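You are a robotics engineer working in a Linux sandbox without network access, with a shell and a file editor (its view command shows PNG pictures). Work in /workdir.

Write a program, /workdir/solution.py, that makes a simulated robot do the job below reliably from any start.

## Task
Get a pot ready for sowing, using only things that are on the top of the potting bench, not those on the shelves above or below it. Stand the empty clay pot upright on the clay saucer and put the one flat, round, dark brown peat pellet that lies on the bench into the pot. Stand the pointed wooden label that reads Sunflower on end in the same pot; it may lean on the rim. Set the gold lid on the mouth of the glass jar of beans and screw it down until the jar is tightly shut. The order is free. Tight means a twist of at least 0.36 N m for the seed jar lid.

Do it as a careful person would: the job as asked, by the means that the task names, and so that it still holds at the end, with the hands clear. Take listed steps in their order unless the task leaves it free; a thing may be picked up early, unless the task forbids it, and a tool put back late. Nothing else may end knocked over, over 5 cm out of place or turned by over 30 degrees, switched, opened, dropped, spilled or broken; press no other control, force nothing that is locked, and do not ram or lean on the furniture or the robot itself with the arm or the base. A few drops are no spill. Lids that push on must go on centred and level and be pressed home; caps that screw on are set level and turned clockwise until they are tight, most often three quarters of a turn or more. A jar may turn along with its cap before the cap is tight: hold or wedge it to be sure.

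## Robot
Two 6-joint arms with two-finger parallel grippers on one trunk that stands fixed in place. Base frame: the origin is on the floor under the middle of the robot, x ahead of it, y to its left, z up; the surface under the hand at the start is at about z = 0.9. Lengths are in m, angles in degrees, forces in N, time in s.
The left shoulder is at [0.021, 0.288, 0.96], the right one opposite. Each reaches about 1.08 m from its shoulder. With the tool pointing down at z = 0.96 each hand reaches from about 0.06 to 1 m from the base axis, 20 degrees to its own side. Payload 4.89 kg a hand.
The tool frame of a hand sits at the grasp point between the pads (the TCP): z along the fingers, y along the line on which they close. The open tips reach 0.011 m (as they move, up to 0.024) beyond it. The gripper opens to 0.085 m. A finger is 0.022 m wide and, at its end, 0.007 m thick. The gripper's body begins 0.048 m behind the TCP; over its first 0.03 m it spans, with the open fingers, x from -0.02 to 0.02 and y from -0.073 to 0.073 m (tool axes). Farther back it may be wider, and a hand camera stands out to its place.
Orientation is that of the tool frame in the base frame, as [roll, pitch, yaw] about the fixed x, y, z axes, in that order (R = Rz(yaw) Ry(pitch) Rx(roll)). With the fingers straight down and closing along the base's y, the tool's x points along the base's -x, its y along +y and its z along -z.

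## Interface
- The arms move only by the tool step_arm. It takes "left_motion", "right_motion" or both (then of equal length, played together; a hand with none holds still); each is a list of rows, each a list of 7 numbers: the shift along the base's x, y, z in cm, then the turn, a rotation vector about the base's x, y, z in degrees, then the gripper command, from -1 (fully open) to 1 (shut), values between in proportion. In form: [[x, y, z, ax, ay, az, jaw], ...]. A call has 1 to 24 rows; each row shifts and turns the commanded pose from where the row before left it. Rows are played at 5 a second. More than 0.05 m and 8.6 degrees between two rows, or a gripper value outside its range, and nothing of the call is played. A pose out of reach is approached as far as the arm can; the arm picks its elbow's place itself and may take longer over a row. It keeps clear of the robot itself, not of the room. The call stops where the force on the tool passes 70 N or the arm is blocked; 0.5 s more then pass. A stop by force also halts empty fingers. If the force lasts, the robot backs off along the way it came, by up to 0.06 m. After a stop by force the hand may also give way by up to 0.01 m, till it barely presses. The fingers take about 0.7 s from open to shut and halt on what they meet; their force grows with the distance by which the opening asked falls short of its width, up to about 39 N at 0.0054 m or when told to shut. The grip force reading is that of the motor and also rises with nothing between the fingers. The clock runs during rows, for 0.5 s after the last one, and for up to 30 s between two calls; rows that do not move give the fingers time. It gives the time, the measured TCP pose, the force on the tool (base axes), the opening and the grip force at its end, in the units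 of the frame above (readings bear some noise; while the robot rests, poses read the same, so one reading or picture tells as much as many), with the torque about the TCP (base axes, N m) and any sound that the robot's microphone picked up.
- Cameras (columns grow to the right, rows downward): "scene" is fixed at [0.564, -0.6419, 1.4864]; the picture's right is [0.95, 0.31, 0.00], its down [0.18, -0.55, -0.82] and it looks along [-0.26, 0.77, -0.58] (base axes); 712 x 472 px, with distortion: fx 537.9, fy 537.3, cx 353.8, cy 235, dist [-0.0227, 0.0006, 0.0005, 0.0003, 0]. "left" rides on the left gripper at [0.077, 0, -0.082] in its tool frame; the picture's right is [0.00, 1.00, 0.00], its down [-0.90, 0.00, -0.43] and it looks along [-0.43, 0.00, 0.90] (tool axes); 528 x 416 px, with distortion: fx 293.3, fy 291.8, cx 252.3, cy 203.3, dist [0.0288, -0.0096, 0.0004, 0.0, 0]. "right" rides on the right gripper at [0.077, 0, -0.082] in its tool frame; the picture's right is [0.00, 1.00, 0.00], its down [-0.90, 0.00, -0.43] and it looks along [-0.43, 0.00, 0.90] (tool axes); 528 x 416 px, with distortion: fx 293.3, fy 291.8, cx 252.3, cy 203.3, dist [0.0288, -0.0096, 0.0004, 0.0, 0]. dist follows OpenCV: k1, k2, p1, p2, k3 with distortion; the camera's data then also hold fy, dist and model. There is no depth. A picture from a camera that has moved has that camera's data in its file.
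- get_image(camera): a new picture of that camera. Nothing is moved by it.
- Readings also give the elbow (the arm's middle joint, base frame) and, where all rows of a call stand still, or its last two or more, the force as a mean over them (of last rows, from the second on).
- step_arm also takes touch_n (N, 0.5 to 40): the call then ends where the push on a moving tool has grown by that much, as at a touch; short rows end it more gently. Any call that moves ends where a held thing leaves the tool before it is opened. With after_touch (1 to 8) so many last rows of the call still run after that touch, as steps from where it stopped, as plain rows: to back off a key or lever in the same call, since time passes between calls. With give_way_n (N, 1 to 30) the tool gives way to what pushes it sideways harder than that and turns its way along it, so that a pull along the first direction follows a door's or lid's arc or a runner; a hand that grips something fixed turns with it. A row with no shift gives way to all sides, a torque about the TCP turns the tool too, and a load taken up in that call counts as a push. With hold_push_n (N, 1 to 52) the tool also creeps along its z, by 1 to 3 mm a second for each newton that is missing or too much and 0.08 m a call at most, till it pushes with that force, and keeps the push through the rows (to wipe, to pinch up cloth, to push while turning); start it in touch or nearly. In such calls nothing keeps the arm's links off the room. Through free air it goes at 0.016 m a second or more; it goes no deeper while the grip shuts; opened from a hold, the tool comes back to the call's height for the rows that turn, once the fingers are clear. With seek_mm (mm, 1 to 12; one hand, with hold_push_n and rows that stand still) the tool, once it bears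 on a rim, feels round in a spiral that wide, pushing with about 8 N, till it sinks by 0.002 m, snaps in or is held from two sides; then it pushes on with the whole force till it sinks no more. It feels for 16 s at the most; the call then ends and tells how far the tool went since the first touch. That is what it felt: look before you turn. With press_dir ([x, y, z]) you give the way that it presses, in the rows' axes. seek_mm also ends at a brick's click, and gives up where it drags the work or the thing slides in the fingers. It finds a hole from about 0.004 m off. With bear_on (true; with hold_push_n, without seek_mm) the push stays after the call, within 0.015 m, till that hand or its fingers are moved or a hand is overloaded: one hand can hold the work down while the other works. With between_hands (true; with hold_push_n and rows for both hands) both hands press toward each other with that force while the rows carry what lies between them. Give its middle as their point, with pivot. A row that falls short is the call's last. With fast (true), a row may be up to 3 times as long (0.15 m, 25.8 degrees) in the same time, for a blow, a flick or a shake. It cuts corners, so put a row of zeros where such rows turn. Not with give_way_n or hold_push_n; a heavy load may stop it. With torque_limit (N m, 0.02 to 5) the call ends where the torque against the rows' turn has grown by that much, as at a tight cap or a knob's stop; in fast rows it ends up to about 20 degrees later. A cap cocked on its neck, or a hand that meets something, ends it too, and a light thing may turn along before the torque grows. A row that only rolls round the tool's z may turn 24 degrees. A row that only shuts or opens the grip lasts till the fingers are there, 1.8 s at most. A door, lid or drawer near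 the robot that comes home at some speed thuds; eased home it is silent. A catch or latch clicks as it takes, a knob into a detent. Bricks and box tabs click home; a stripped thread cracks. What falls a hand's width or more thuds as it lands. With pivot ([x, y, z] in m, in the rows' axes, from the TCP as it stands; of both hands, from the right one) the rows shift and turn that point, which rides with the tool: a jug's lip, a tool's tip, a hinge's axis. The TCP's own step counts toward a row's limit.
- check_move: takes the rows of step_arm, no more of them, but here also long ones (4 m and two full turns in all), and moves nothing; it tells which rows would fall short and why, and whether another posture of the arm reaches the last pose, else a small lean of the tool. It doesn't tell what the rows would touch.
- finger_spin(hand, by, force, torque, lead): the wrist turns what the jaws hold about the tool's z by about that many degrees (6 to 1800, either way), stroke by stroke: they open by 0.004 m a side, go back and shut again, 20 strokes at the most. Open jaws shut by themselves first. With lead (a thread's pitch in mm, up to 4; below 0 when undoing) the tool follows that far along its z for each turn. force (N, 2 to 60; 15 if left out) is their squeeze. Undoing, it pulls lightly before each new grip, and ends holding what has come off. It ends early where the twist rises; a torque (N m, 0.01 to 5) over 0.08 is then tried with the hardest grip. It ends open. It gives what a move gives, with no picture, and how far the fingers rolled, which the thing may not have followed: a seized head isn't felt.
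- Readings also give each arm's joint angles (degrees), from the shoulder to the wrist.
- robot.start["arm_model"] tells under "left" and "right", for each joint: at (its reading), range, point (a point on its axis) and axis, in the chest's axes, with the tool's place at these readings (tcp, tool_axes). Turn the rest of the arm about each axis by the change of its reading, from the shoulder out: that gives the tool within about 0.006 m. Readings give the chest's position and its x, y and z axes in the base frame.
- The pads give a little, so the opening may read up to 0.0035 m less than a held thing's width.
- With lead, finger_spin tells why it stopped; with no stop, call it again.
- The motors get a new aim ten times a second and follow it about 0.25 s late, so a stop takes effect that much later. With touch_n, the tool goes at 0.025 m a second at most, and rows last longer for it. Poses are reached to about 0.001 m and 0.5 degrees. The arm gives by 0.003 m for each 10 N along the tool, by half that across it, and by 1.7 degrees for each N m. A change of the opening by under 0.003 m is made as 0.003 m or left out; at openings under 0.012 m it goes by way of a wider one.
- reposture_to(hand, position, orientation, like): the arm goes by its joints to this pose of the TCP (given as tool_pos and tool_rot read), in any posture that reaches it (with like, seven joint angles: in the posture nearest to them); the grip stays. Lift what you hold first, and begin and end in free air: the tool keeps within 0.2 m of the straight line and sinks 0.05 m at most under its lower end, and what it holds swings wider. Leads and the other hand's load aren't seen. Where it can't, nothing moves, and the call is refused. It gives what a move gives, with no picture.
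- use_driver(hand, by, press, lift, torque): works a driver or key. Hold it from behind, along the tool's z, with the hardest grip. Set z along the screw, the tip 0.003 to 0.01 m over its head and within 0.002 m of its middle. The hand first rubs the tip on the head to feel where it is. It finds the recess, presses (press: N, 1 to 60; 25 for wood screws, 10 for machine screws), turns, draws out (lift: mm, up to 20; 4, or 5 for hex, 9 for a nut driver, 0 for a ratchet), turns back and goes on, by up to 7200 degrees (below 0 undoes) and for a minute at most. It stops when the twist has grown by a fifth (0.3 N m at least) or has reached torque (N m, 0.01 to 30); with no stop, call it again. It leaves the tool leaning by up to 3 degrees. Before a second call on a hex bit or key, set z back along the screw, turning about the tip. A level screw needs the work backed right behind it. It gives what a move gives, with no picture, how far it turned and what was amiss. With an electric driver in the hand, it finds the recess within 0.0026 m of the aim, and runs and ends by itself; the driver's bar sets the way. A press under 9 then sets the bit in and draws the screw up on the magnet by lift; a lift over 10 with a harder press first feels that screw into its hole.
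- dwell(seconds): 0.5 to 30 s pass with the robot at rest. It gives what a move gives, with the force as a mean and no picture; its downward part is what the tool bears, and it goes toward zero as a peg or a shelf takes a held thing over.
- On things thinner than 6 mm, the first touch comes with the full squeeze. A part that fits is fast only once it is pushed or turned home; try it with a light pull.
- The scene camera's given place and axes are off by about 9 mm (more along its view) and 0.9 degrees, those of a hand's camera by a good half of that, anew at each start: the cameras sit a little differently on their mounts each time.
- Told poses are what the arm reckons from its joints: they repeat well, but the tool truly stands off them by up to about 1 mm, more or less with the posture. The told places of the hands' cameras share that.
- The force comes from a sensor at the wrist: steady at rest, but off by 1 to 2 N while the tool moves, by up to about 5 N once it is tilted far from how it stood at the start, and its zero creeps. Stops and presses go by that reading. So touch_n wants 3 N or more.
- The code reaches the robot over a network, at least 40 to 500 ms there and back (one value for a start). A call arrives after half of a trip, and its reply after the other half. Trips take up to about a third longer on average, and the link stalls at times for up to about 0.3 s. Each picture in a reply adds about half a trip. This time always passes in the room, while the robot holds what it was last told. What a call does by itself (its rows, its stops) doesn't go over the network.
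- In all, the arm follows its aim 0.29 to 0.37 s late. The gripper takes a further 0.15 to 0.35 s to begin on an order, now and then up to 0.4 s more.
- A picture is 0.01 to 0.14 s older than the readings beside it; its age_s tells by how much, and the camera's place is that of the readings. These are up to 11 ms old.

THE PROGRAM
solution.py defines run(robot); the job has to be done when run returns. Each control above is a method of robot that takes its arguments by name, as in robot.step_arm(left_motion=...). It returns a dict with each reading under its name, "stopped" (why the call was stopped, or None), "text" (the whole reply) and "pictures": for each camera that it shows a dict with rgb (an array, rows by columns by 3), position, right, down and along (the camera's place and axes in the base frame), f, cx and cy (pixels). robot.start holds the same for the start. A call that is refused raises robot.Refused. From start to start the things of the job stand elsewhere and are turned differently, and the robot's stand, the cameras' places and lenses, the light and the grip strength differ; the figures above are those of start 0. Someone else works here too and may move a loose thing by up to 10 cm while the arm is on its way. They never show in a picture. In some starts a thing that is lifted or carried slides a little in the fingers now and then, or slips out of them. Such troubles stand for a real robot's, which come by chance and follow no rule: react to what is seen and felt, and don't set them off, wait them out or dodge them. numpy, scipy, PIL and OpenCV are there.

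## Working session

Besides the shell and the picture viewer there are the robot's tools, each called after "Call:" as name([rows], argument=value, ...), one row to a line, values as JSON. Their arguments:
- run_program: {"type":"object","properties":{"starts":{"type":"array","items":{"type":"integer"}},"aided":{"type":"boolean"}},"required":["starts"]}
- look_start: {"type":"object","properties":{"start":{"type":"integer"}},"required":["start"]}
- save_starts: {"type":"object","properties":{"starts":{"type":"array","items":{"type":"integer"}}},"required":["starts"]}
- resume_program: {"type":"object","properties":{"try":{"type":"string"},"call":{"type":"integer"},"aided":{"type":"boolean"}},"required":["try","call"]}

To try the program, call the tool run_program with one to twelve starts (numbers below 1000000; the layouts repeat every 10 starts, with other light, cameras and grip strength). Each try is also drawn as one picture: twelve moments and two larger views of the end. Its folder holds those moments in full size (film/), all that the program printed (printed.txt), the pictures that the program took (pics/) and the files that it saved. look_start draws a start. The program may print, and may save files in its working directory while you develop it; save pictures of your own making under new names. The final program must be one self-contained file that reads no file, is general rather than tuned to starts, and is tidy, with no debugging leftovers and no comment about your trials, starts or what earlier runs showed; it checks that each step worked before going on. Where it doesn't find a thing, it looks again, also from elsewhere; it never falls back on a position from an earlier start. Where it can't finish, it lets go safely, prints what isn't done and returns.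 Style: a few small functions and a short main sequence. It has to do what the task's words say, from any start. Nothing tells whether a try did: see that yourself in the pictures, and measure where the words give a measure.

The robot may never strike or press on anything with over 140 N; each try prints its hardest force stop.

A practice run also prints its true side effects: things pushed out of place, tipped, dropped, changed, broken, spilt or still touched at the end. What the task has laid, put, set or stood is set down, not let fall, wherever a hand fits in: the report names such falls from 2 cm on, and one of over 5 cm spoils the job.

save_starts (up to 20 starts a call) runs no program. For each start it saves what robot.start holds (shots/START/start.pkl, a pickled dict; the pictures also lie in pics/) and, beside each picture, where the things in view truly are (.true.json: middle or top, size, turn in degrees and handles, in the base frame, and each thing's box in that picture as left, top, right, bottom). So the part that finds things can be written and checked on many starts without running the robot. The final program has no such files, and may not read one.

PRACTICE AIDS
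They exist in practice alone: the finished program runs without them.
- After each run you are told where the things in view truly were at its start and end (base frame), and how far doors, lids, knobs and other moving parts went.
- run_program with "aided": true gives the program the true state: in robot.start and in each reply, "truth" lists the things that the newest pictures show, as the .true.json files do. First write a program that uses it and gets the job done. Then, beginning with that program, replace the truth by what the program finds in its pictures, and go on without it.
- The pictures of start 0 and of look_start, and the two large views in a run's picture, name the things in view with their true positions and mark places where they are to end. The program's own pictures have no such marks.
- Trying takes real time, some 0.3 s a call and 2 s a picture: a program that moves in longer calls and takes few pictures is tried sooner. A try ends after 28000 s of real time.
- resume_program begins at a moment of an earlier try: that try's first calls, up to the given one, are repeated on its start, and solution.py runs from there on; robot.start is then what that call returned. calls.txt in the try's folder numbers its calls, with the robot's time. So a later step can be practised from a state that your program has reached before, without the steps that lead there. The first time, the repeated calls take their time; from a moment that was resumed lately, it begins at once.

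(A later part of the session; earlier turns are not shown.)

```bash
cd /workdir && ls && wc -l src/*.py && cat src/00_head.py src/10_view.py src/15_find.py
```

```text
build.sh
clutter.pkl
clutter2.pkl
data.py
ed.py
exp
lg.sh
mont.py
mont2.py
mounts.pkl
o1.txt
o2.txt
o28.pkl
pics
rows0.pkl
rows1.pkl
runs
sheet.py
shots
solution.py
src
src_ctx3
src_ctx4
src_ctx5
start0
t1.py
t10.py
t11.py
t12.py
t13.py
t14.py
t15.py
t16.py
t17.py
t18.py
t19.py
t2.py
t20.py
t21.py
t22.py
t23.py
t24.py
t25.py
t26.py
t27.py
t28.py
t29.py
t3.py
t30.py
t31.py
t32.py
t4.py
t5.py
t6.py
t7.py
t8.py
t9.py
view
   90 src/00_head.py
   76 src/10_view.py
  217 src/15_find.py
  176 src/20_arm.py
  134 src/30_room.py
  109 src/35_look.py
  103 src/40_handle.py
  200 src/45_pot.py
  121 src/50_jar.py
   55 src/90_main.py
 1281 total
"""Prepare a pot for sowing and shut the bean jar, with two arms and their hand cameras.

A pose is [x, y, z, yaw, tilt]: the fingers always close along a level line, yaw is their heading and
tilt their lean from straight down towards that heading. The camera is behind or below the fingers.
"""
from collections import namedtuple
from contextlib import suppress

import cv2
import numpy as np
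from scipy import ndimage
from scipy.spatial.distance import cdist
from scipy.spatial.transform import Rotation

BENCH = 0.9                        # height of the bench top
SHELF_X, SHELF_Z = 0.64, 1.334     # beyond this x a shelf may hang this low
WORK_AREA = (0.26, 0.88, -0.50, 0.48)
HOVER = 1.022                      # tool height that clears all things and still fits under the shelf
OPEN, FINGER_WIDTH = 0.085, 0.022
UP = np.array([0.0, 0.0, 1.0])
YAWS = np.arange(-180.0, 180.0, 10.0)
GRID_ORIGIN, GRID_CELL, GRID_SHAPE = np.array([0.20, -0.70, BENCH]), 0.01, (80, 140, 16)

# Outlines of the round things: (radius, height over the foot) of their rings.
RINGS = {
    "pot": [(0.026, 0.0), (0.040, 0.058), (0.040, 0.074)],
    "saucer": [(0.036, 0.0), (0.052, 0.014)],
    "pellet": [(0.020, 0.0), (0.020, 0.009)],
    "lid": [(0.029, 0.0), (0.029, 0.012)],
    "jar": [(0.029, 0.0), (0.029, 0.072), (0.026, 0.087)],
    "beans": [(0.026, 0.002), (0.026, 0.014)],
    "stack": [(0.036, 0.0), (0.052, 0.014), (0.040, 0.063), (0.040, 0.079)],       # the pot on the saucer
}
LABEL_LENGTH, LABEL_WIDTH, LABEL_POINT = 0.110, 0.018, 0.016
OUTLINE_POINTS = 72

# How things look: the least shares of the outline that fit and that show, then the ranges of their redness, yellowness,
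# step in brightness at the outline, spread of brightness, fine grain, and of the share of wood round them.
ANY = (-9.0, 9.0)
LOOKS = {
    "pot": (0.55, 0.5, (0.25, 1.3), ANY, ANY, (0.6, 9.0), ANY, ANY),
    "stack": (0.5, 0.5, (0.25, 1.3), ANY, ANY, (0.6, 9.0), ANY, ANY),
    "saucer": (0.6, 0.5, (0.25, 0.55), (-0.1, 0.2), (-0.5, 0.6), (0.0, 0.6), ANY, ANY),
    "pellet": (0.55, 0.7, (-0.04, 0.15), (-0.19, -0.03), (-1.0, -0.1), (0.0, 0.7), ANY, (0.4, 1.0)),
    "label": (0.77, 0.8, (-0.14, 0.06), (-0.08, 0.1), (0.13, 0.7), ANY, ANY, (0.55, 1.0)),
    "lid": (0.6, 0.5, (-0.12, 0.2), (0.28, 1.0), ANY, ANY, ANY, ANY),
    "jar": (0.5, 0.5, ANY, (-0.4, 0.05), (-1.0, 0.0), ANY, (0.015, 9.0), ANY),
    "beans": (0.0, 0.8, (0.12, 0.9), (-0.3, 0.08), (-1.6, -0.32), (0.4, 9.0), (0.03, 9.0), (0.5, 1.0)),
}

THINGS = ("pot", "saucer", "pellet", "label", "jar", "lid")
RESTS_ON = {"pot": ("saucer", "pellet", "label"), "saucer": ("pot",)}
ROUGHLY = {"jar": "beans", "pot": "stack"}                 # what a thing is found by where its own outline does not show
SURVEY_SPOTS = ((0.38, 0.32), (0.54, 0.30), (0.54, 0.04), (0.38, 0.04))
FROM_BEHIND, FROM_ABOVE = (0.0, 0.0), (-12.0, 0.058)       # tilt of the hand, and how far it is ahead of what it looks at
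POT_FOOT, POT_FLOOR = 0.905, 0.911
POT_DEPTH = 0.031                  # so far below a pinch of its collar, the fingers enclose the pot
IN_POT_Z = 0.996                   # the lowest tool height at which the fingers can still open in the pot
JAR_HOLDS = ((52.0, 0.942), (58.0, 0.952))                 # tilt and height of the hand that holds the jar
SEATED_Z, STROKE, PITCH = 1.0045, 60, 0.003
TIGHT, FIRM = 0.55, 0.43           # the twist (N m) that is aimed at, and the least that will do if the fingers slip
LABEL_GRIP, LABEL_DEPTH = 0.04, 0.016      # how far from its middle the label is held, and how deep between the fingers
LABEL_TIP, LABEL_TILT = np.array([LABEL_GRIP + LABEL_LENGTH / 2, 0.0, 0.0225 - LABEL_DEPTH]), 70.0

# How things are taken: the opening, the TCP's height over the foot, the least width when held, and balls that cover them.
Grip = namedtuple("Grip", "opening height narrowest balls")
GRIPS = {
    "pot": Grip(OPEN, 0.066, 0.05, [(0, 0, 0.008, 0.042), (0, 0, 0.036, 0.032)]),
    "pellet": Grip(0.06, 0.0245, 0.034, [(x, y, 0.019, 0.012) for x, y in ((0.009, 0), (-0.009, 0), (0, 0.009), (0, -0.009))]),
    "lid": Grip(0.075, 0.0225, 0.054, [(0.018 * np.cos(a), 0.018 * np.sin(a), 0.014, 0.011) for a in np.arange(8) * np.pi / 4]),
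    "label": Grip(0.03, 0.0237, 0.014, [(x, 0, 0.022, 0.008) for x in np.linspace(-0.008, 0.088, 7)]),
}


class Setback(Exception):
    """A step did not go as planned and has to be tried again."""


def heading(degrees):
    a = np.radians(degrees)
    return np.stack([np.cos(a), np.sin(a), np.zeros_like(a)], -1)


def wrap(degrees):
    return (degrees + 180.0) % 360.0 - 180.0


def gap(a, b):
    return float(np.hypot(a[0] - b[0], a[1] - b[1]))


# ---------------------------------------------------------------- pictures

class View:
    """A picture of a hand camera: how base points fall into it, and its colours against the bench's wood."""

    def __init__(self, picture, hand, balls):
        self.picture, self.hand = picture, hand
        self.aim(hand.mount)
        logs = np.log(cv2.GaussianBlur(picture["rgb"].astype(np.float32), (0, 0), 0.8) + 4.0)
        self.hidden = np.zeros(logs.shape[:2], np.float32)
        for centre, radius in balls:
            depth, distance = (centre - self.eye) @ self.axes[2], np.linalg.norm(centre - self.eye)
            if depth > max(0.04, 0.5 * distance):
                cv2.circle(self.hidden, [int(v) for v in self.project(centre)], int(picture["f"] * radius * distance / depth**2), 1.0, -1)
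        self.hidden[-22:] = 1.0
        colour = np.dstack([logs[..., 0] - logs[..., 1], logs[..., 1] - logs[..., 2], logs.mean(-1)])
        on_bench = self.sample(np.dstack([colour, self.hidden]), plane((0.38, 0.85, -0.4, 0.3), 0.008, BENCH), 1.0)
        on_bench = on_bench[on_bench[..., 3] < 0.5][:, :3]
        if hand.wood is None:
            hand.wood = np.median(on_bench[:, :2], axis=0)
        wooden = np.abs(on_bench[:, :2] - hand.wood).max(1) < 0.12
        wood = np.median(on_bench[wooden], axis=0) if wooden.sum() > 50 else np.r_[hand.wood, np.median(colour[..., 2])]
        self.red, self.yellow, self.light = np.moveaxis((colour - wood).astype(np.float32), -1, 0)

    def aim(self, mount):
        told = np.array([self.picture[name] for name in ("right", "down", "along")])
        self.eye = self.picture["position"] + mount[:3] @ told
        self.axes = Rotation.from_rotvec(mount[3:]).as_matrix() @ told

    def project(self, points):
        lens = self.picture
        x, y, z = np.moveaxis((points - self.eye) @ self.axes.T, -1, 0)
        z = np.maximum(z, 1e-4)
        x, y = x / z, y / z
        k1, k2, p1, p2, k3 = lens["dist"]
        r2 = np.minimum(x * x + y * y, 2.0)
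        scale = 1 + r2 * (k1 + r2 * (k2 + r2 * k3))
        x, y = np.clip(x, -5, 5), np.clip(y, -5, 5)
        x, y = x * scale + 2 * p1 * x * y + p2 * (r2 + 2 * x * x), y * scale + p1 * (r2 + 2 * y * y) + 2 * p2 * x * y
        return np.stack([lens["f"] * x + lens["cx"], lens["fy"] * y + lens["cy"]], -1)

    def sample(self, image, points, outside=0.0):
        """The image's values at a grid (rows, columns, 3) of base points."""
        return pick(image, self.project(points), outside)

    def likeness(self, name):
        """For each pixel: about 0 on the bare wood, 1 or more for the thing's colour."""
        if name in ("pot", "saucer", "stack", "beans"):
            return np.clip(self.red / 0.3, 0, 1.5)
        if name == "lid":
            return np.clip(self.yellow / 0.35, 0, 2) * (self.red > -0.2)
        if name == "pellet":
            tint = np.clip((self.red - self.yellow) / 0.15, -0.5, 1.2) * (self.red < 0.2)
            return 0.6 * tint + 0.4 * np.clip(-self.light / 0.55, -1, 1.1)
        if name == "jar":
            return np.clip(-(self.red + self.yellow + self.light) / 0.7, -1, 1.5)
        return np.clip(self.light / 0.25, -4, 3)

    def hide(self, points):
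        """Count what lies behind the hull of points as not seen."""
        corners = cv2.convexHull(self.project(points).astype(np.int32))
        cv2.fillConvexPoly(self.hidden, corners, 1.0)

    def sees(self, points):
        return self.sample(self.hidden, points, 1.0) < 0.01


def pick(image, pixels, outside=0.0):
    return cv2.remap(image, pixels.astype(np.float32), None, cv2.INTER_LINEAR, borderValue=(outside,) * 4)


def plane(area, cell, z):
    x, y = np.meshgrid(np.arange(area[0], area[1], cell), np.arange(area[2], area[3], cell), indexing="ij")
    return np.stack([x, y, np.full_like(x, z)], -1)



# ---------------------------------------------------------------- finding things

def top_of(name):
    return RINGS[name][-1][1] if name in RINGS else 0.003


def radius_of(name):
    return max(radius for radius, _ in RINGS[name]) if name in RINGS else LABEL_WIDTH / 2


def body(name, place):
    """Points whose hull is a thing that stands or lies at a place (x, y, z of the foot, yaw)."""
    if name == "label":
        end, side = LABEL_LENGTH / 2, LABEL_WIDTH / 2
        corners = np.array([(end, 0), (end - LABEL_POINT, side), (-end, side), (-end, -side), (end - LABEL_POINT, -side)])
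        return place[:3] + top_of(name) * UP + corners @ heading(place[3] + np.array([0.0, 90.0]))
    circle = heading(np.arange(0.0, 360.0, 5.0))
    return np.vstack([place[:3] + radius * circle + height * UP for radius, height in RINGS[name]])


def solve(misfit, start, tolerance):
    """Parameters near start that make the misfits small; those well over the tolerance count for little."""
    values = np.array(start, float)
    for slacks in ((6, 4, 3, 2, 1.5, 1), (1, 1, 1, 1)):
        errors, step = misfit(values), np.zeros(len(values))
        slopes = np.stack([(misfit(values + 0.1 * unit) - errors) / 0.1 for unit in np.eye(len(values))], 1)
        for slack in slacks:
            weighted = slopes.T / (1 + ((errors + slopes @ step) / (slack * tolerance))**2)
            step = -np.linalg.solve(weighted @ slopes, weighted @ errors)
        values += step
    return values


def hull(view, points):
    """The corners of the hull of points in a picture, and the lengths and directions of the sides after them."""
    corners = cv2.convexHull(view.project(points).astype(np.float32))[:, 0].astype(float)
    sides = np.roll(corners, -1, 0) - corners
    lengths = np.linalg.norm(sides, axis=1) + 1e-9
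    return corners, lengths, sides / lengths[:, None]


def outline(view, points):
    """Evenly spread pixels round the hull of points, and the outward normals there."""
    corners, lengths, along = hull(view, points)
    ends = np.cumsum(lengths)
    at = (np.arange(OUTLINE_POINTS) + 0.5) / OUTLINE_POINTS * ends[-1]
    k = np.searchsorted(ends, at)
    return corners[k] + along[k] * (at - ends[k] + lengths[k])[:, None], along[k, ::-1] * [1, -1]


class Edges:
    """The steps in a picture's likeness to a thing that lie within reach (pixels) of its expected outline."""

    def __init__(self, view, likeness, points, reach):
        self.view = view
        pixels, normals = outline(view, points)
        offsets = np.arange(-reach - 2, reach + 2.1, 0.5)
        across = pixels[:, None] + offsets[:, None] * normals[:, None]
        seen = pick(view.hidden, across, 1.0).max(1) < 0.01
        profiles = pick(likeness, across)
        falls = (profiles[:, :-8] + profiles[:, 2:-6] - profiles[:, 6:-2] - profiles[:, 8:]) / 2
        offsets = offsets[4:-4]
        peak = (falls * (1 - 0.4 * (offsets / reach)**2)).argmax(1)
        strength = falls[np.arange(len(falls)), peak]
        weights = np.maximum(falls - 0.5 * strength[:, None], 1e-9) * (np.abs(offsets - offsets[peak, None]) <= 2.5)
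        found = seen & (strength > 0.2)
        self.pixels = (pixels + normals * (weights @ offsets / weights.sum(1))[:, None])[found]
        shares = 1 / np.sum(normals @ normals.T > 0.95, 1)          # each side counts alike, however short it is
        self.seen = seen @ shares / shares.sum()
        self.shares = shares[found] / max(seen @ shares, 1e-6)

    def misfit(self, points):
        """How far (pixels) each step lies outside the outline of points."""
        corners, _, along = hull(self.view, points)
        normals = along[:, ::-1] * [1, -1]
        return (self.pixels @ normals.T - np.sum(corners * normals, 1)).max(1)


def between_ends(view, place):
    """A label's place, shifted along it and perhaps turned round, so that its blunt end and its point match."""
    across, shifts, best = np.linspace(-0.007, 0.007, 8), np.arange(-0.04, 0.04, 0.001), (-np.inf, place)
    for yaw in (place[3], place[3] + 180):
        ahead, aside = heading(yaw + np.array([0.0, 90.0]))
        steps = []
        for end, depth in ((-LABEL_LENGTH / 2, -0.002), (LABEL_LENGTH / 2 - np.abs(across) * 2 * LABEL_POINT / LABEL_WIDTH, 0.003)):
            rim = place[:3] + top_of("label") * UP + (shifts[:, None] + end + 0 * across)[..., None] * ahead + across[:, None] * aside
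            step = view.sample(view.light, rim - depth * ahead) - view.sample(view.light, rim + depth * ahead)
            steps.append(np.percentile(step, 30, axis=1))
        score = np.minimum(*(ndimage.maximum_filter1d(step, 7) for step in steps)) + 0.1 * sum(steps)
        if score.max() > best[0]:
            best = score.max(), np.r_[place[:3] + shifts[score.argmax()] * ahead, yaw]
    return best[1]


class Sighting:
    """A thing's outline fitted to a picture; fit and seen are the shares of it that match and that show."""

    def __init__(self, view, name, guess):
        self.view, self.name, self.place, self.fit, self.seen = view, name, np.array(guess, float), 0.0, 0.0
        if name == "beans":
            self.fit, self.seen = 1.0, view.sees(body(name, guess)[None]).mean()
            return
        likeness = view.likeness(name)
        if name in ("pot", "saucer", "stack", "lid"):
            likeness = likeness * np.exp(view.light)       # so weighted, shadows do not shift a colour's edge
        change = np.zeros(4)
        for reach in (11, 7, 3):
            if name == "label" and reach == 7:
                self.place, change[3] = between_ends(view, self.place), 0.0
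            change[:3] = 0.0
            self.edges = Edges(view, likeness, self.shape(change), reach)
            if len(self.edges.pixels) < 15:
                return
            change = solve(self.misfit, change, reach / 5)
            change = np.clip(change, -15, 15)
            self.place += [change[0] / 1000, change[1] / 1000, 0.0, change[2]]
        size = np.ptp(view.project(body(name, self.place)), axis=0).min()
        leeway = 200 / size + (2.5 if view.hand.calibrated else 8.0)
        misfit = self.edges.misfit(self.shape([0, 0, 0, np.clip(change[3], -leeway, leeway)]))
        self.fit, self.seen = self.edges.shares @ (np.abs(misfit) < 1.0 + 0.006 * size), self.edges.seen

    def shape(self, change):
        """The thing's points, shifted (mm), turned (degrees) and enlarged (per cent)."""
        points = body(self.name, self.place + [change[0] / 1000, change[1] / 1000, 0.0, change[2]])
        return points + (points - points.mean(0)) * change[3] / 100

    def misfit(self, change):
        return np.r_[self.edges.misfit(self.shape(change)), change * [0.01, 0.01, 0.01, 0.1]]

    def convincing(self):
        """Whether the outline fits and the colours inside and round it are those of the thing."""
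        view, (least_fit, least_seen, *limits) = self.view, LOOKS[self.name]
        if self.fit < least_fit or self.seen < least_seen:
            return False
        pixels, normals = outline(view, body(self.name, self.place))
        middle = pixels.mean(0)
        maps = np.dstack([view.red, view.yellow, view.light, view.hidden])
        inside = middle + (pixels - middle) * np.array([0.15, 0.35, 0.55, 0.75])[:, None, None]
        grain = np.median(np.abs(pick(view.light - cv2.GaussianBlur(view.light, (0, 0), 2), inside)))
        face, around = (pick(maps, at, 1.0) for at in (inside, pixels + normals * np.array([5, 7])[:, None, None]))
        steps = (face[-1] - around[0])[face[-1, :, 3] + around[0, :, 3] < 0.01, 2]
        if len(steps) < 10:
            return False
        face, around = face[face[..., 3] < 0.01], around[around[..., 3] < 0.01]
        measures = (*np.median(face[:, :2], axis=0), np.median(steps), np.ptp(np.percentile(face[:, 2], [10, 90])), grain,
                    np.mean(np.abs(around[:, :2]).max(1) < 0.15))
        return all(low <= value <= high for value, (low, high) in zip(measures, limits))


def stencils(name, cell):
    """Masks of a thing's face and of its surroundings as seen from above, with the yaw that they stand for."""
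    x, y = np.mgrid[-0.07:0.0701:cell, -0.07:0.0701:cell]
    if name != "label":
        beyond = np.hypot(x, y) - RINGS[name][-1][0]
        yield beyond < -0.002, (beyond > 0.003) & (beyond < 0.012), 0.0
        return
    for yaw in range(0, 180, 6):
        along, across = np.abs(np.tensordot(heading(yaw + np.array([0.0, 90.0]))[:, :2], [x, y], 1))
        beyond = np.maximum(along - LABEL_LENGTH / 2, across - LABEL_WIDTH / 2)
        yield beyond < -0.001, (beyond > 0.001) & (beyond < 0.007), yaw


def candidates(view, name, area, foot):
    """The few places in an area where a picture is most like a thing."""
    cell = 0.0025
    points = plane(np.add(area, [-0.07, 0.07, -0.07, 0.07]), cell, foot + top_of(name))
    seen = view.sees(points).astype(np.float32)
    likeness = view.sample(view.likeness(name), points)
    if name in ("label", "pellet"):
        seen *= view.sample(np.maximum(np.abs(view.red), np.abs(view.yellow)), points) < 0.22
    elif name == "beans":
        likeness = np.minimum(likeness, view.sample(-view.light / 0.5, points)).clip(0, 0.8)
    scores, yaws = [], []
    for *masks, yaw in stencils(name, cell):
        shares = [cv2.filter2D(seen, -1, mask / mask.sum()) for mask in masks]
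        face, around = (cv2.filter2D(np.minimum(likeness, 1.2) * seen, -1, mask / mask.sum()) / (share + 0.02) for mask, share in zip(masks, shares))
        scores.append((face - around) * (shares[0] > 0.6) * (shares[1] > 0.4))
        yaws.append(yaw)
    score, yaw = np.max(scores, 0), np.array(yaws)[np.argmax(scores, 0)]
    peaks = (score == ndimage.maximum_filter(score, 15)) & (score > 0.3)
    peaks &= (points[..., :2] > area[::2]).all(-1) & (points[..., :2] < area[1::2]).all(-1)
    order = np.argsort(-score[peaks])[:10 if name == "label" else 5]
    return [np.array([x, y, foot, angle]) for (x, y, _), angle in zip(points[peaks][order], yaw[peaks][order])]


def find(view, name, area=WORK_AREA, foot=BENCH):
    """The best sighting of a thing in an area of a picture, or None."""
    sightings = [Sighting(view, name, guess) for guess in candidates(view, name, area, foot)]
    return max((s for s in sightings if s.convincing()), key=lambda s: s.fit * s.seen, default=None)


def front_edge(view):
    """The x of the bench's front edge: the innermost strong step from the darker floor to the top."""
    points = plane((0.22, 0.46, view.eye[1] - 0.22, view.eye[1] + 0.22), 0.002, BENCH)
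    light = np.ma.array(view.sample(view.light, points), mask=~view.sees(points))
    steps = np.ma.median(light[4:] - light[:-4], axis=1).filled(0.0)
    peaks = (steps == ndimage.maximum_filter1d(steps, 9)) & (steps >= min(max(0.4 * steps.max(), 0.13), steps.max()))
    return points[2:-2, 0, 0][peaks][-1] + 0.003


def fit_mount(sightings):
    """The camera's mount that makes sightings of one thing from several sides agree, and the misfit (pixels) left."""
    name, place = sightings[0].name, np.mean([s.place for s in sightings], 0)
    place[3] = sightings[0].place[3]
    units = np.array([0.001] * 3 + [0.003] * 3)

    def misfit(values):
        points = body(name, place + [values[6] / 1000, values[7] / 1000, 0.0, values[8]])
        for sighting in sightings:
            sighting.view.aim(values[:6] * units)
        errors = [s.edges.misfit(points) - values[9] for s in sightings]
        return np.concatenate(errors + [values * ([0.1] * 3 + [0.25] * 3 + [0.01] * 3 + [1.0])])

    values = solve(misfit, solve(misfit, np.zeros(10), 5.0), 0.8)
    return values[:6] * units, np.median(np.abs(misfit(values)))
```

```bash
cd /workdir && cat src/20_arm.py src/30_room.py src/35_look.py
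```

```text
# ---------------------------------------------------------------- arm model

def tool_axes(poses):
    """Rotation matrices (columns: the tool's x, y, z) of poses."""
    ahead, tilt = heading(poses[..., 3]), np.radians(poses[..., 4:5])
    y, z = np.cross(UP, ahead), ahead * np.sin(tilt) - UP * np.cos(tilt)
    return np.stack([np.cross(y, z), y, z], -1)


def tip_reach(opening):
    """How far the fingertips reach beyond the TCP."""
    return np.interp(opening, [0.018, 0.03, 0.04, 0.058, 0.07, 0.085], [0.0243, 0.0237, 0.0225, 0.0192, 0.0161, 0.0106])


def hand_balls(opening):
    """The gripper, its camera and the wrist as balls (x, y, z, radius) in the tool frame."""
    half, tip = opening / 2, tip_reach(opening)
    balls = [(0, 0, -0.075, 0.025), (-0.044, 0, -0.107, 0.022), (0.083, 0, -0.094, 0.019)]
    balls += [(0, 0, z, 0.041) for z in (-0.125, -0.16, -0.2, -0.235, -0.261)]
    for s in (-1, 1):
        balls += [(x, s * (half + 0.005), z, 0.006) for x in (-0.006, 0.006) for z in (tip - 0.006, tip - 0.022)]
        balls += [(0, s * (half + 0.013), -0.038, 0.019), (0, s * 0.05, -0.058, 0.021), (0, s * 0.048, -0.082, 0.021)]
    return np.array(balls)


def arm_balls(sign, poses, tool_balls):
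    """Centres and radii of balls that cover an arm at poses, and how far (m) its joints are from their limits."""
    axes = tool_axes(poses)
    shoulder = np.array([0.06, 0.42 * sign, 0.96])
    wrist = poses[..., :3] - 0.242 * axes[..., 2]
    out = wrist - shoulder
    offset = np.arcsin(np.clip(0.134 / np.hypot(out[..., 0], out[..., 1]), -1, 1))
    radial = heading(np.degrees(np.arctan2(out[..., 1], out[..., 0]) + sign * offset))
    inward = sign * np.cross(radial, UP)
    link = sign * np.cross(inward, axes[..., 2])
    bend = np.linalg.norm(link, axis=-1)
    link = link / bend[..., None]
    knuckle = wrist - 0.1 * link
    forearm_end = knuckle - 0.127 * inward
    far, high = np.sum((forearm_end - shoulder) * radial, -1), forearm_end[..., 2] - shoulder[2]
    span = np.hypot(far, high)
    lift = np.arctan2(high, far) + np.arccos(np.clip((span**2 + 0.425**2 - 0.392**2) / (0.85 * span), -1, 1))
    elbow = shoulder + 0.425 * (np.cos(lift)[..., None] * radial + np.sin(lift)[..., None] * UP)
    roll = np.arccos(np.clip(-np.sum(axes[..., 0] * link, -1), -1, 1))
    upper = 0.138 * inward
    tubes = [(wrist, knuckle, 2, 0.045), (knuckle, forearm_end, 3, 0.048), (forearm_end, elbow, 7, 0.046),
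             (elbow, elbow + upper, 2, 0.064), (elbow + upper, shoulder + upper, 5, 0.062)]
    links = np.stack([a + (b - a) * (i + 1) / n for a, b, n, _ in tubes for i in range(n)], -2)
    hand = poses[..., None, :3] + np.einsum("...ij,kj->...ki", axes, tool_balls[:, :3])
    folded = (np.linalg.norm(hand[..., None, :, :] - links[..., 4:7, None, :], axis=-1) - tool_balls[:, 3]).min((-2, -1))
    slack = np.min([0.808 - span, span - 0.2, far - 0.1, (bend - 0.3) / 4, (np.radians(168) - roll) / 2, folded - 0.082], axis=0)
    radii = np.r_[tool_balls[:, 3], [r for _, _, n, r in tubes for _ in range(n)]]
    return np.concatenate([hand, links], -2), radii, slack


def between(waypoints, count):
    """Poses spread along the straight pieces through waypoints (..., n, 5), count to a piece."""
    share = np.linspace(0, 1, count + 1)[1:, None]
    starts, ends = waypoints[..., :-1, None, :], waypoints[..., 1:, None, :]
    return (starts + (ends - starts) * share).reshape(*waypoints.shape[:-2], -1, 5)


class Hand:
    """One arm: its readings, its straight moves and its camera."""

    def __init__(self, robot, side):
        self.robot, self.side, self.sign = robot, side, 1 if side == "left" else -1
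        self.reply, self.home = robot.start, np.array([0.34, 0.40 * self.sign, 1.16, 0.0, 0.0])
        self.asked_place, self.asked_turn, self.asked_width = self.read("tool_pos"), self.turn, OPEN
        self.holds = None                  # the name of what it carries
        self.origin = None                 # the pose at which it took that
        self.least_span = 0                # a held pot that spans less of the picture has slid down
        self.load = np.zeros((0, 4))       # balls that cover what it holds, in the tool frame
        self.mount = np.zeros(6)           # correction of the camera's place and turn, in its own axes
        self.calibrated = False
        self.wood = None                   # the bench's colour as this camera shows it

    def read(self, name):
        return np.array(self.reply[f"{self.side}_{name}"])

    @property
    def width(self):
        return float(self.read("grip_width"))

    @property
    def turn(self):
        return Rotation.from_euler("xyz", self.read("tool_rot"), degrees=True)

    @property
    def pose(self):
        _, y, z = self.turn.as_matrix().T
        yaw = np.degrees(np.arctan2(-y[0], y[1]))
        return self.unwound([*self.read("tool_pos"), yaw, np.degrees(np.arctan2(z @ heading(yaw), -z[2]))])

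    def middle_yaw(self, point):
        """The yaw at which the wrist, over a point, is midway between its stops."""
        dx, dy = point[..., 0] - 0.06, point[..., 1] - 0.42 * self.sign
        return np.degrees(np.arctan2(dy, dx) + self.sign * np.arcsin(np.clip(0.134 / np.hypot(dx, dy), -1, 1)))

    def unwound(self, pose):
        """The pose with its yaw counted so that turning to it does not cross the wrist's stop."""
        pose = np.array(pose, float)
        pose[..., 3] = self.middle_yaw(pose) + wrap(pose[..., 3] - self.middle_yaw(pose))
        return pose

    def grips(self):
        return self.width > GRIPS[self.holds].narrowest

    def picture(self):
        return self.robot.get_image(camera=self.side)["pictures"][self.side]

    def clay_span(self):
        """Over how many columns a held pot reaches at the foot of the camera's picture."""
        red, green, _ = np.log(self.picture()["rgb"][-25:-15, 70:-70].mean(0) + 4.0).T
        return np.ptp(np.r_[np.flatnonzero(red - green > self.wood[0] + 0.15), len(red) // 2])

    def balls(self, poses, opening=None):
        opening = self.width if opening is None else opening
        return arm_balls(self.sign, poses, np.vstack([hand_balls(opening), self.load]))

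    def motion(self, steps):
        jaw = float(np.clip(1 - 2 * self.asked_width / OPEN, -1, 1))
        return {f"{self.side}_motion": [[*(100 * float(v) for v in step[:3]), *map(float, step[3:]), jaw] for step in steps]}

    def play(self, steps, **options):
        """Play rows (shift in m, turn in degrees). Returns why the robot stopped early, or None."""
        for first in range(0, len(steps), 24):
            self.reply = self.robot.step_arm(**self.motion(steps[first:first + 24]), **options)
            if self.reply["stopped"] or "hold_push_n" in options:
                self.asked_place, self.asked_turn = self.read("tool_pos"), self.turn
                return self.reply["stopped"]
        for step in np.array(steps, float):
            self.asked_place, self.asked_turn = self.asked_place + step[:3], Rotation.from_rotvec(step[3:], degrees=True) * self.asked_turn
        return None

    def steps_to(self, goal, pace, swing=7.5):
        """Rows that lead straight to a pose by at most pace (m) and swing (degrees) each."""
        start, goal = np.r_[self.asked_place, self.pose[3:]], self.unwound(goal)
        askew = self.asked_turn * Rotation.from_matrix(tool_axes(start)).inv()
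        change = goal - start
        count = int(max(np.linalg.norm(change[:3]) / pace, (np.linalg.norm(change[3:]) + np.degrees(askew.magnitude())) / swing)) + 1
        poses = np.vstack([start, between(np.array([start, goal]), count)])
        turns = Rotation.from_rotvec(np.linspace(askew.as_rotvec(), 0, count + 1)) * Rotation.from_matrix(tool_axes(poses))
        return np.hstack([np.diff(poses[:, :3], axis=0), (turns[1:] * turns[:-1].inv()).as_rotvec(degrees=True)])

    def glide(self, goal, pace=0.03):
        """A move that must be within reach and must not meet anything. A held pot is looked at every few centimetres."""
        if "fall short" in self.robot.check_move(**self.motion(self.steps_to(goal, 0.08, 20.0)))["text"]:
            raise Setback(f"the {self.side} arm does not reach that way")
        steps = self.steps_to(goal, pace)
        leg = 2 if self.least_span else len(steps)
        for first in range(0, len(steps), leg):
            stopped = self.play(steps[first:first + leg])
            if stopped or (self.least_span and self.clay_span() < self.least_span):
                self.least_span = 0
                raise Setback(stopped or "the pot has slid down in the fingers")
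        if np.linalg.norm(self.read("tool_pos") - self.asked_place) > 0.0025:
            self.asked_place, self.asked_turn = self.read("tool_pos"), self.turn

    def feel(self, goal, pace=0.002, force=4.0):
        """Go slowly towards a pose. Returns whether the tool touched something on the way."""
        return bool(self.play(self.steps_to(goal, pace), touch_n=force))

    def grip(self, width):
        if width != self.asked_width:
            self.asked_width = width
            self.play(np.zeros((1, 6)))
        return self.width


def shifted(poses, offsets):
    poses = np.array(poses, float)
    poses[..., :3] += offsets
    return poses



# ---------------------------------------------------------------- keeping clear

class Room:
    """Both hands and what is known of the bench: the things of the job and the clutter round them."""

    def __init__(self, robot):
        self.robot, self.left, self.right = robot, Hand(robot, "left"), Hand(robot, "right")
        self.places = {}                               # name -> [x, y, z of the foot, yaw] of what no hand holds
        self.clutter = np.ones(GRID_SHAPE)             # distance from each cell to other things on the bench
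        self.front = None                              # the x of the bench's front edge
        self.settled = set()                           # the things that are where the job wants them
        self.lost = set(THINGS)                        # those that have to be searched for
        self.empty_floor = None                        # the tone of the pot's floor with nothing on it
        self.setbacks = 0
        self.random = np.random.default_rng(0)

    def other(self, hand):
        return self.right if hand is self.left else self.left

    def map_clutter(self, views):
        """Clutter is what stands on the bench, is no thing of the job and shows bare wood in none of the views."""
        self.front = np.median([front_edge(view) for view in views if view.eye[0] < 0.35])
        cells = GRID_ORIGIN + (np.moveaxis(np.indices(GRID_SHAPE), 0, -1) + 0.5) * GRID_CELL
        rows = cells.reshape(GRID_SHAPE[0], -1, 3)
        shown, bare = np.zeros((2, *rows.shape[:2]), bool)
        for view in views:
            wood = (np.maximum(np.abs(view.red), np.abs(view.yellow)) < 0.1) & (view.light > -1.0)
            seen = view.sees(rows)
            shown |= seen
            bare |= seen & (view.sample(cv2.erode(wood.astype(np.float32), np.ones((7, 7))), rows) > 0.99)
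        solid = (shown & ~bare).reshape(GRID_SHAPE) & (cells[..., 0] > self.front + 0.02)
        for name, place in self.places.items():
            solid &= np.hypot(cells[..., 0] - place[0], cells[..., 1] - place[1]) > radius_of(name) + 0.02
        solid = np.logical_and.accumulate(ndimage.binary_opening(solid, np.ones((2, 2, 1))), axis=2)
        solid[..., 9:] |= ndimage.binary_dilation(solid[..., 9:], np.ones((7, 7, 1)))      # tall things may overhang
        self.clutter = ndimage.distance_transform_edt(~solid, GRID_CELL) - GRID_CELL / 2

    def from_things(self, points, ignore):
        """Distance of points from the things of the job, taken as upright cylinders."""
        x, y, z = np.moveaxis(points, -1, 0)
        nearest = np.ones(x.shape)
        for name, place in self.places.items():
            radius, top = radius_of(name), place[2] + top_of(name)
            if name == "label" and place[2] > BENCH:
                radius, top = 0.032, place[2] + LABEL_LENGTH
            if name not in ignore:
                nearest = np.minimum(nearest, past_corner(np.hypot(x - place[0], y - place[1]) - radius, z - top))
        return nearest

    def clearance(self, hand, poses, ignore=(), opening=None, other=None):
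        """Least distance (m) of an arm at poses from the sure obstacles, and its nearness to the roughly known clutter."""
        centres, radii, slack = hand.balls(poses, opening)
        x, y, z = np.moveaxis(centres, -1, 0)
        caps = 0.028 * (radii > 0.047)                 # the joints' housings stand out from the links
        room = np.min([past_corner(SHELF_Z - z, SHELF_X - x) + 0.008, 0.89 - x, 0.66 - np.abs(y) + np.maximum(0.25 - x, 0),
                       z - BENCH + 0.015 * (radii < 0.015) + np.maximum(0.2 - x, 0) - caps, self.from_things(centres, ignore) - caps], axis=0)
        if "arm" not in ignore:
            others, sizes, _ = other or self.other(hand).balls(self.other(hand).pose)
            apart = cdist(centres.reshape(-1, 3), others) - sizes * np.where(sizes > 0.042, 1.25, 1.0)
            room = np.minimum(room, apart.min(1).reshape(room.shape))
        cells = np.moveaxis((centres - GRID_ORIGIN) / GRID_CELL - 0.5, -1, 0)
        clutter = ndimage.map_coordinates(self.clutter, cells, order=1, mode="nearest") + np.maximum(cells[2] - GRID_SHAPE[2], 0) * GRID_CELL
        nearness = np.clip(1 - (clutter - radii - caps) / 0.015, 0, 3) * np.interp(z - radii, [0.95, 1.0], [0.6, 0.08])
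        return np.minimum((room - radii).min(-1), slack + 0.008), nearness.max(-1)

    def risk(self, hand, poses, **conditions):
        """0 for poses with room to spare, about 1 at a touch, and over 10 beyond."""
        sure, nearness = self.clearance(hand, poses, **conditions)
        return np.maximum(1 - sure / 0.015, 0)**2 + nearness + 10.0 * (sure < 0)

    def fall(self, hand, poses):
        """A cost that keeps what a hand carries low, and over the bench."""
        if not hand.holds:
            return 0.0
        middle = poses[..., :3] + tool_axes(poses) @ hand.load[:, :3].mean(0)
        return 20 * (poses[..., 2] - BENCH) + 300 * np.maximum(self.front + 0.02 - middle[..., 0], 0)

    def choose(self, costs, what):
        """The index of the lowest cost. After setbacks chance has a say, so that a new try differs from the last."""
        if costs.min() >= 10:
            raise Setback(f"no room to {what}")
        return np.argmin(costs + self.random.random(len(costs)) * min(0.1 * self.setbacks, 0.4))

    def route(self, hand, goal, ignore):
        """Waypoints of a clear way to a pose: straight, or bent at two points found by a random search."""
        start, goal = hand.pose, hand.unwound(goal)
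        count = int(max(np.linalg.norm((goal - start)[:3]) / 0.04, np.abs(goal - start)[3:].max() / 18, 6))
        best = start + (goal - start) * np.linspace(0, 1, 4)[:, None]
        ends = self.risk(hand, np.array([start, goal]), ignore=ignore)
        if self.risk(hand, between(best, count), ignore=ignore).max() <= ends.max() + 0.02 < 1:
            return [goal]
        for spread in (1.0, 1.0, 0.6, 0.4, 0.25, 0.15, 0.08):
            ways = np.repeat(best[None], 100, 0)
            noise = self.random.normal(size=(99, 2, 5)) * (self.random.random((99, 2, 5)) < 0.6)
            ways[1:, 1:3] += noise * spread * [0.12, 0.12, 0.05, 45, 25]
            ways[..., 2] = np.maximum(ways[..., 2], min(start[2], goal[2]))
            ways[..., 4] = np.clip(ways[..., 4], *sorted((start[4], goal[4])))
            ways[:, 1:3] = hand.unwound(ways[:, 1:3])
            poses = between(ways, count)
            pieces = np.linalg.norm(np.diff(ways, axis=1) * [1, 1, 1, 0.001, 0.002], axis=-1)
            risks = self.risk(hand, poses, ignore=ignore)
            costs = np.repeat(pieces / count, count, 1) * (1 + 20 * risks + self.fall(hand, poses))
            best = ways[(costs.sum(1) + risks.max(1)).argmin()]
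        sure = self.clearance(hand, np.vstack([start, between(best, 2 * count)]), ignore=ignore)[0]
        if sure.min() < min(sure[0], 0) - 0.001:
            raise Setback(f"no clear way for the {hand.side} hand")
        return best[1:]

    def go(self, hand, goal, ignore=()):
        for waypoint in self.route(hand, goal, ignore):
            hand.glide(waypoint, 0.02 if hand.holds else 0.045)

    def park(self, hand):
        if np.linalg.norm(hand.pose[:3] - hand.home[:3]) > 0.02:
            self.go(hand, hand.home)


def past_corner(a, b):
    """Distance from a square corner for a point that lies a and b outside its two faces."""
    return np.where((a > 0) & (b > 0), np.hypot(a, b), np.maximum(a, b))


def poses_at(point, yaws, tilt=0.0, ahead=0.0):
    """Poses of the given yaws whose TCP lies so far ahead of a point."""
    yaws = np.asarray(yaws, float)
    return np.column_stack([point[:3] + ahead * heading(yaws), yaws, np.full(len(yaws), tilt)])


def at_height(poses, z):
    poses = np.array(poses, float)
    poses[..., 2] = z
    return poses


# ---------------------------------------------------------------- looking

def look(room, hand):
    balls = []
    for arm, margin in ((hand, 0.005), (room.other(hand), 0.0)):
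        centres, radii, _ = arm.balls(arm.pose)
        balls += zip(centres, radii + margin)
    return View(hand.picture(), hand, balls)


def around(place, reach=0.135):
    return np.clip(np.repeat(place[:2], 2) + np.array([-1, 1, -1, 1]) * reach, np.repeat(WORK_AREA[::2], 2), np.repeat(WORK_AREA[1::2], 2))


def spot(view, name, area=WORK_AREA):
    """A sighting that tells at least roughly where a thing is, or None."""
    sighting = None if name == "jar" else find(view, name, area)
    return sighting or (find(view, ROUGHLY[name], area) if name in ROUGHLY else None)


def search(room, names):
    """Look over the bench from above for things, in each round from other spots. The first round maps the clutter too."""
    best, views = {}, []
    for scatter in (0.0, 0.0, 1.0, 1.0, 1.0, 1.0):
        hand = room.right if len(views) % 8 else room.left
        room.park(room.other(hand))
        for x, y in SURVEY_SPOTS:
            pose = np.array([x, y * hand.sign, 1.17, 0.0, 0.0]) + room.random.uniform(-1, 1, 5) * [0.02, 0.07, 0.03, 50, 0] * scatter
            room.go(hand, pose)
            views.append(look(room, hand))
            for name in names:
                sighting = spot(views[-1], name)
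                worth = sighting.fit * sighting.seen / np.linalg.norm(views[-1].eye - sighting.place[:3]) if sighting else 0.0
                if worth > best.get(name, 0.0):
                    best[name], room.places[name] = worth, at_height(sighting.place, POT_FOOT if sighting.name == "stack" else BENCH)
                    room.lost -= {name}
        if len(views) == 8 and not room.front:
            room.map_clutter(views)
        if room.front and len(best) == len(names):
            return


def notice(room, view, name):
    """Sight a thing near its last place, and note any other loose thing in the picture that has been moved."""
    for other, place in list(room.places.items()):
        if other != name and other not in room.settled:
            sighting = spot(view, other, around(place))
            if sighting and gap(sighting.place, place) > 0.02:
                room.places[other] = sighting.place
    place = room.places[name]
    sighting = find(view, name, around(place), place[2])
    rough = sighting or spot(view, name, around(place))
    if rough:
        room.places[name] = at_height(rough.place, place[2])
    return sighting


def awkwardness(room, hand, poses, name):
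    """A small cost for turning the wrist far, and for having another thing between the camera and this one."""
    sight = at_height(poses[:, :3] - 0.04 * heading(poses[:, 3]), room.places[name][2] + 0.06)
    turning = np.abs(hand.unwound(poses)[:, 3] - hand.pose[3])
    return turning / 1500 + 0.3 * np.clip(1 - room.from_things(sight, (name, *RESTS_ON.get(name, ()))) / 0.025, 0, 1)


def locate(room, hand, name, stance=FROM_BEHIND, z=HOVER, yaws=YAWS):
    """Look at a thing from close by until it is where the hand expected it; after a miss, from higher up and another side."""
    missed, lost = [], False
    for _ in range(7):
        place = room.places[name]
        poses = poses_at(at_height(place, z), yaws, *stance)
        if lost:
            poses = np.vstack([poses_at(at_height(place, height), YAWS, ahead=0.02) for height in (HOVER, HOVER + 0.08)])
        costs = room.risk(hand, poses) + awkwardness(room, hand, poses, name) + 3 * (1.2 - poses[:, 2]) * lost
        costs += sum(0.4 * np.maximum(1 - np.abs(wrap(poses[:, 3] - yaw)) / 70, 0) for yaw in missed)
        room.go(hand, poses[room.choose(costs, f"look at the {name}")])
        sighting = notice(room, look(room, hand), name)
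        if sighting and not lost and gap(sighting.place, place) < (0.005 if stance == FROM_ABOVE else 0.012):
            return sighting
        lost = room.places[name] is place
        missed += [hand.pose[3]] * (not sighting)
    room.lost |= {name}
    raise Setback(f"the {name} is not to be seen")


def calibrate(room, hand, names):
    """Find how a camera truly sits on its hand, from views of one thing from several sides and heights."""
    names = [name for name in names if name not in room.lost]
    if not names:
        raise Setback(f"nothing to set the {hand.side} camera by")
    name, poses, sightings = names[room.setbacks % len(names)], [], []
    room.park(room.other(hand))
    locate(room, hand, name, z=HOVER + 0.01)
    for turn, z, ahead in ((0, HOVER, 0.0), (0, 0.965, 0.0), (-100, HOVER, 0.0), (100, HOVER, 0.0), (50, HOVER, 0.04)):
        options = poses_at(at_height(room.places[name], z), YAWS, ahead=ahead)
        costs = room.risk(hand, options) + np.abs(wrap(YAWS - hand.middle_yaw(room.places[name]) - turn)) / 100
        poses += [options[costs.argmin()]] * int(costs.min() < 3)
    for pose in poses + poses[:1]:         # the first view is taken again, as the thing must not have been moved meanwhile
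        room.go(hand, pose)
        sightings.append(notice(room, look(room, hand), name))
        if not sightings[-1] or gap(sightings[0].place, sightings[-1].place) > 0.04:
            break
    if len(sightings) > 4 and all(sightings) and gap(sightings[0].place, sightings[-1].place) < 0.002:
        mount, misfit = fit_mount(sightings)
        if misfit < 0.6 and np.linalg.norm(mount[3:]) < 0.05:
            hand.mount, hand.calibrated = mount, True
            return
    raise Setback(f"the {hand.side} camera could not be set by the {name}")
```

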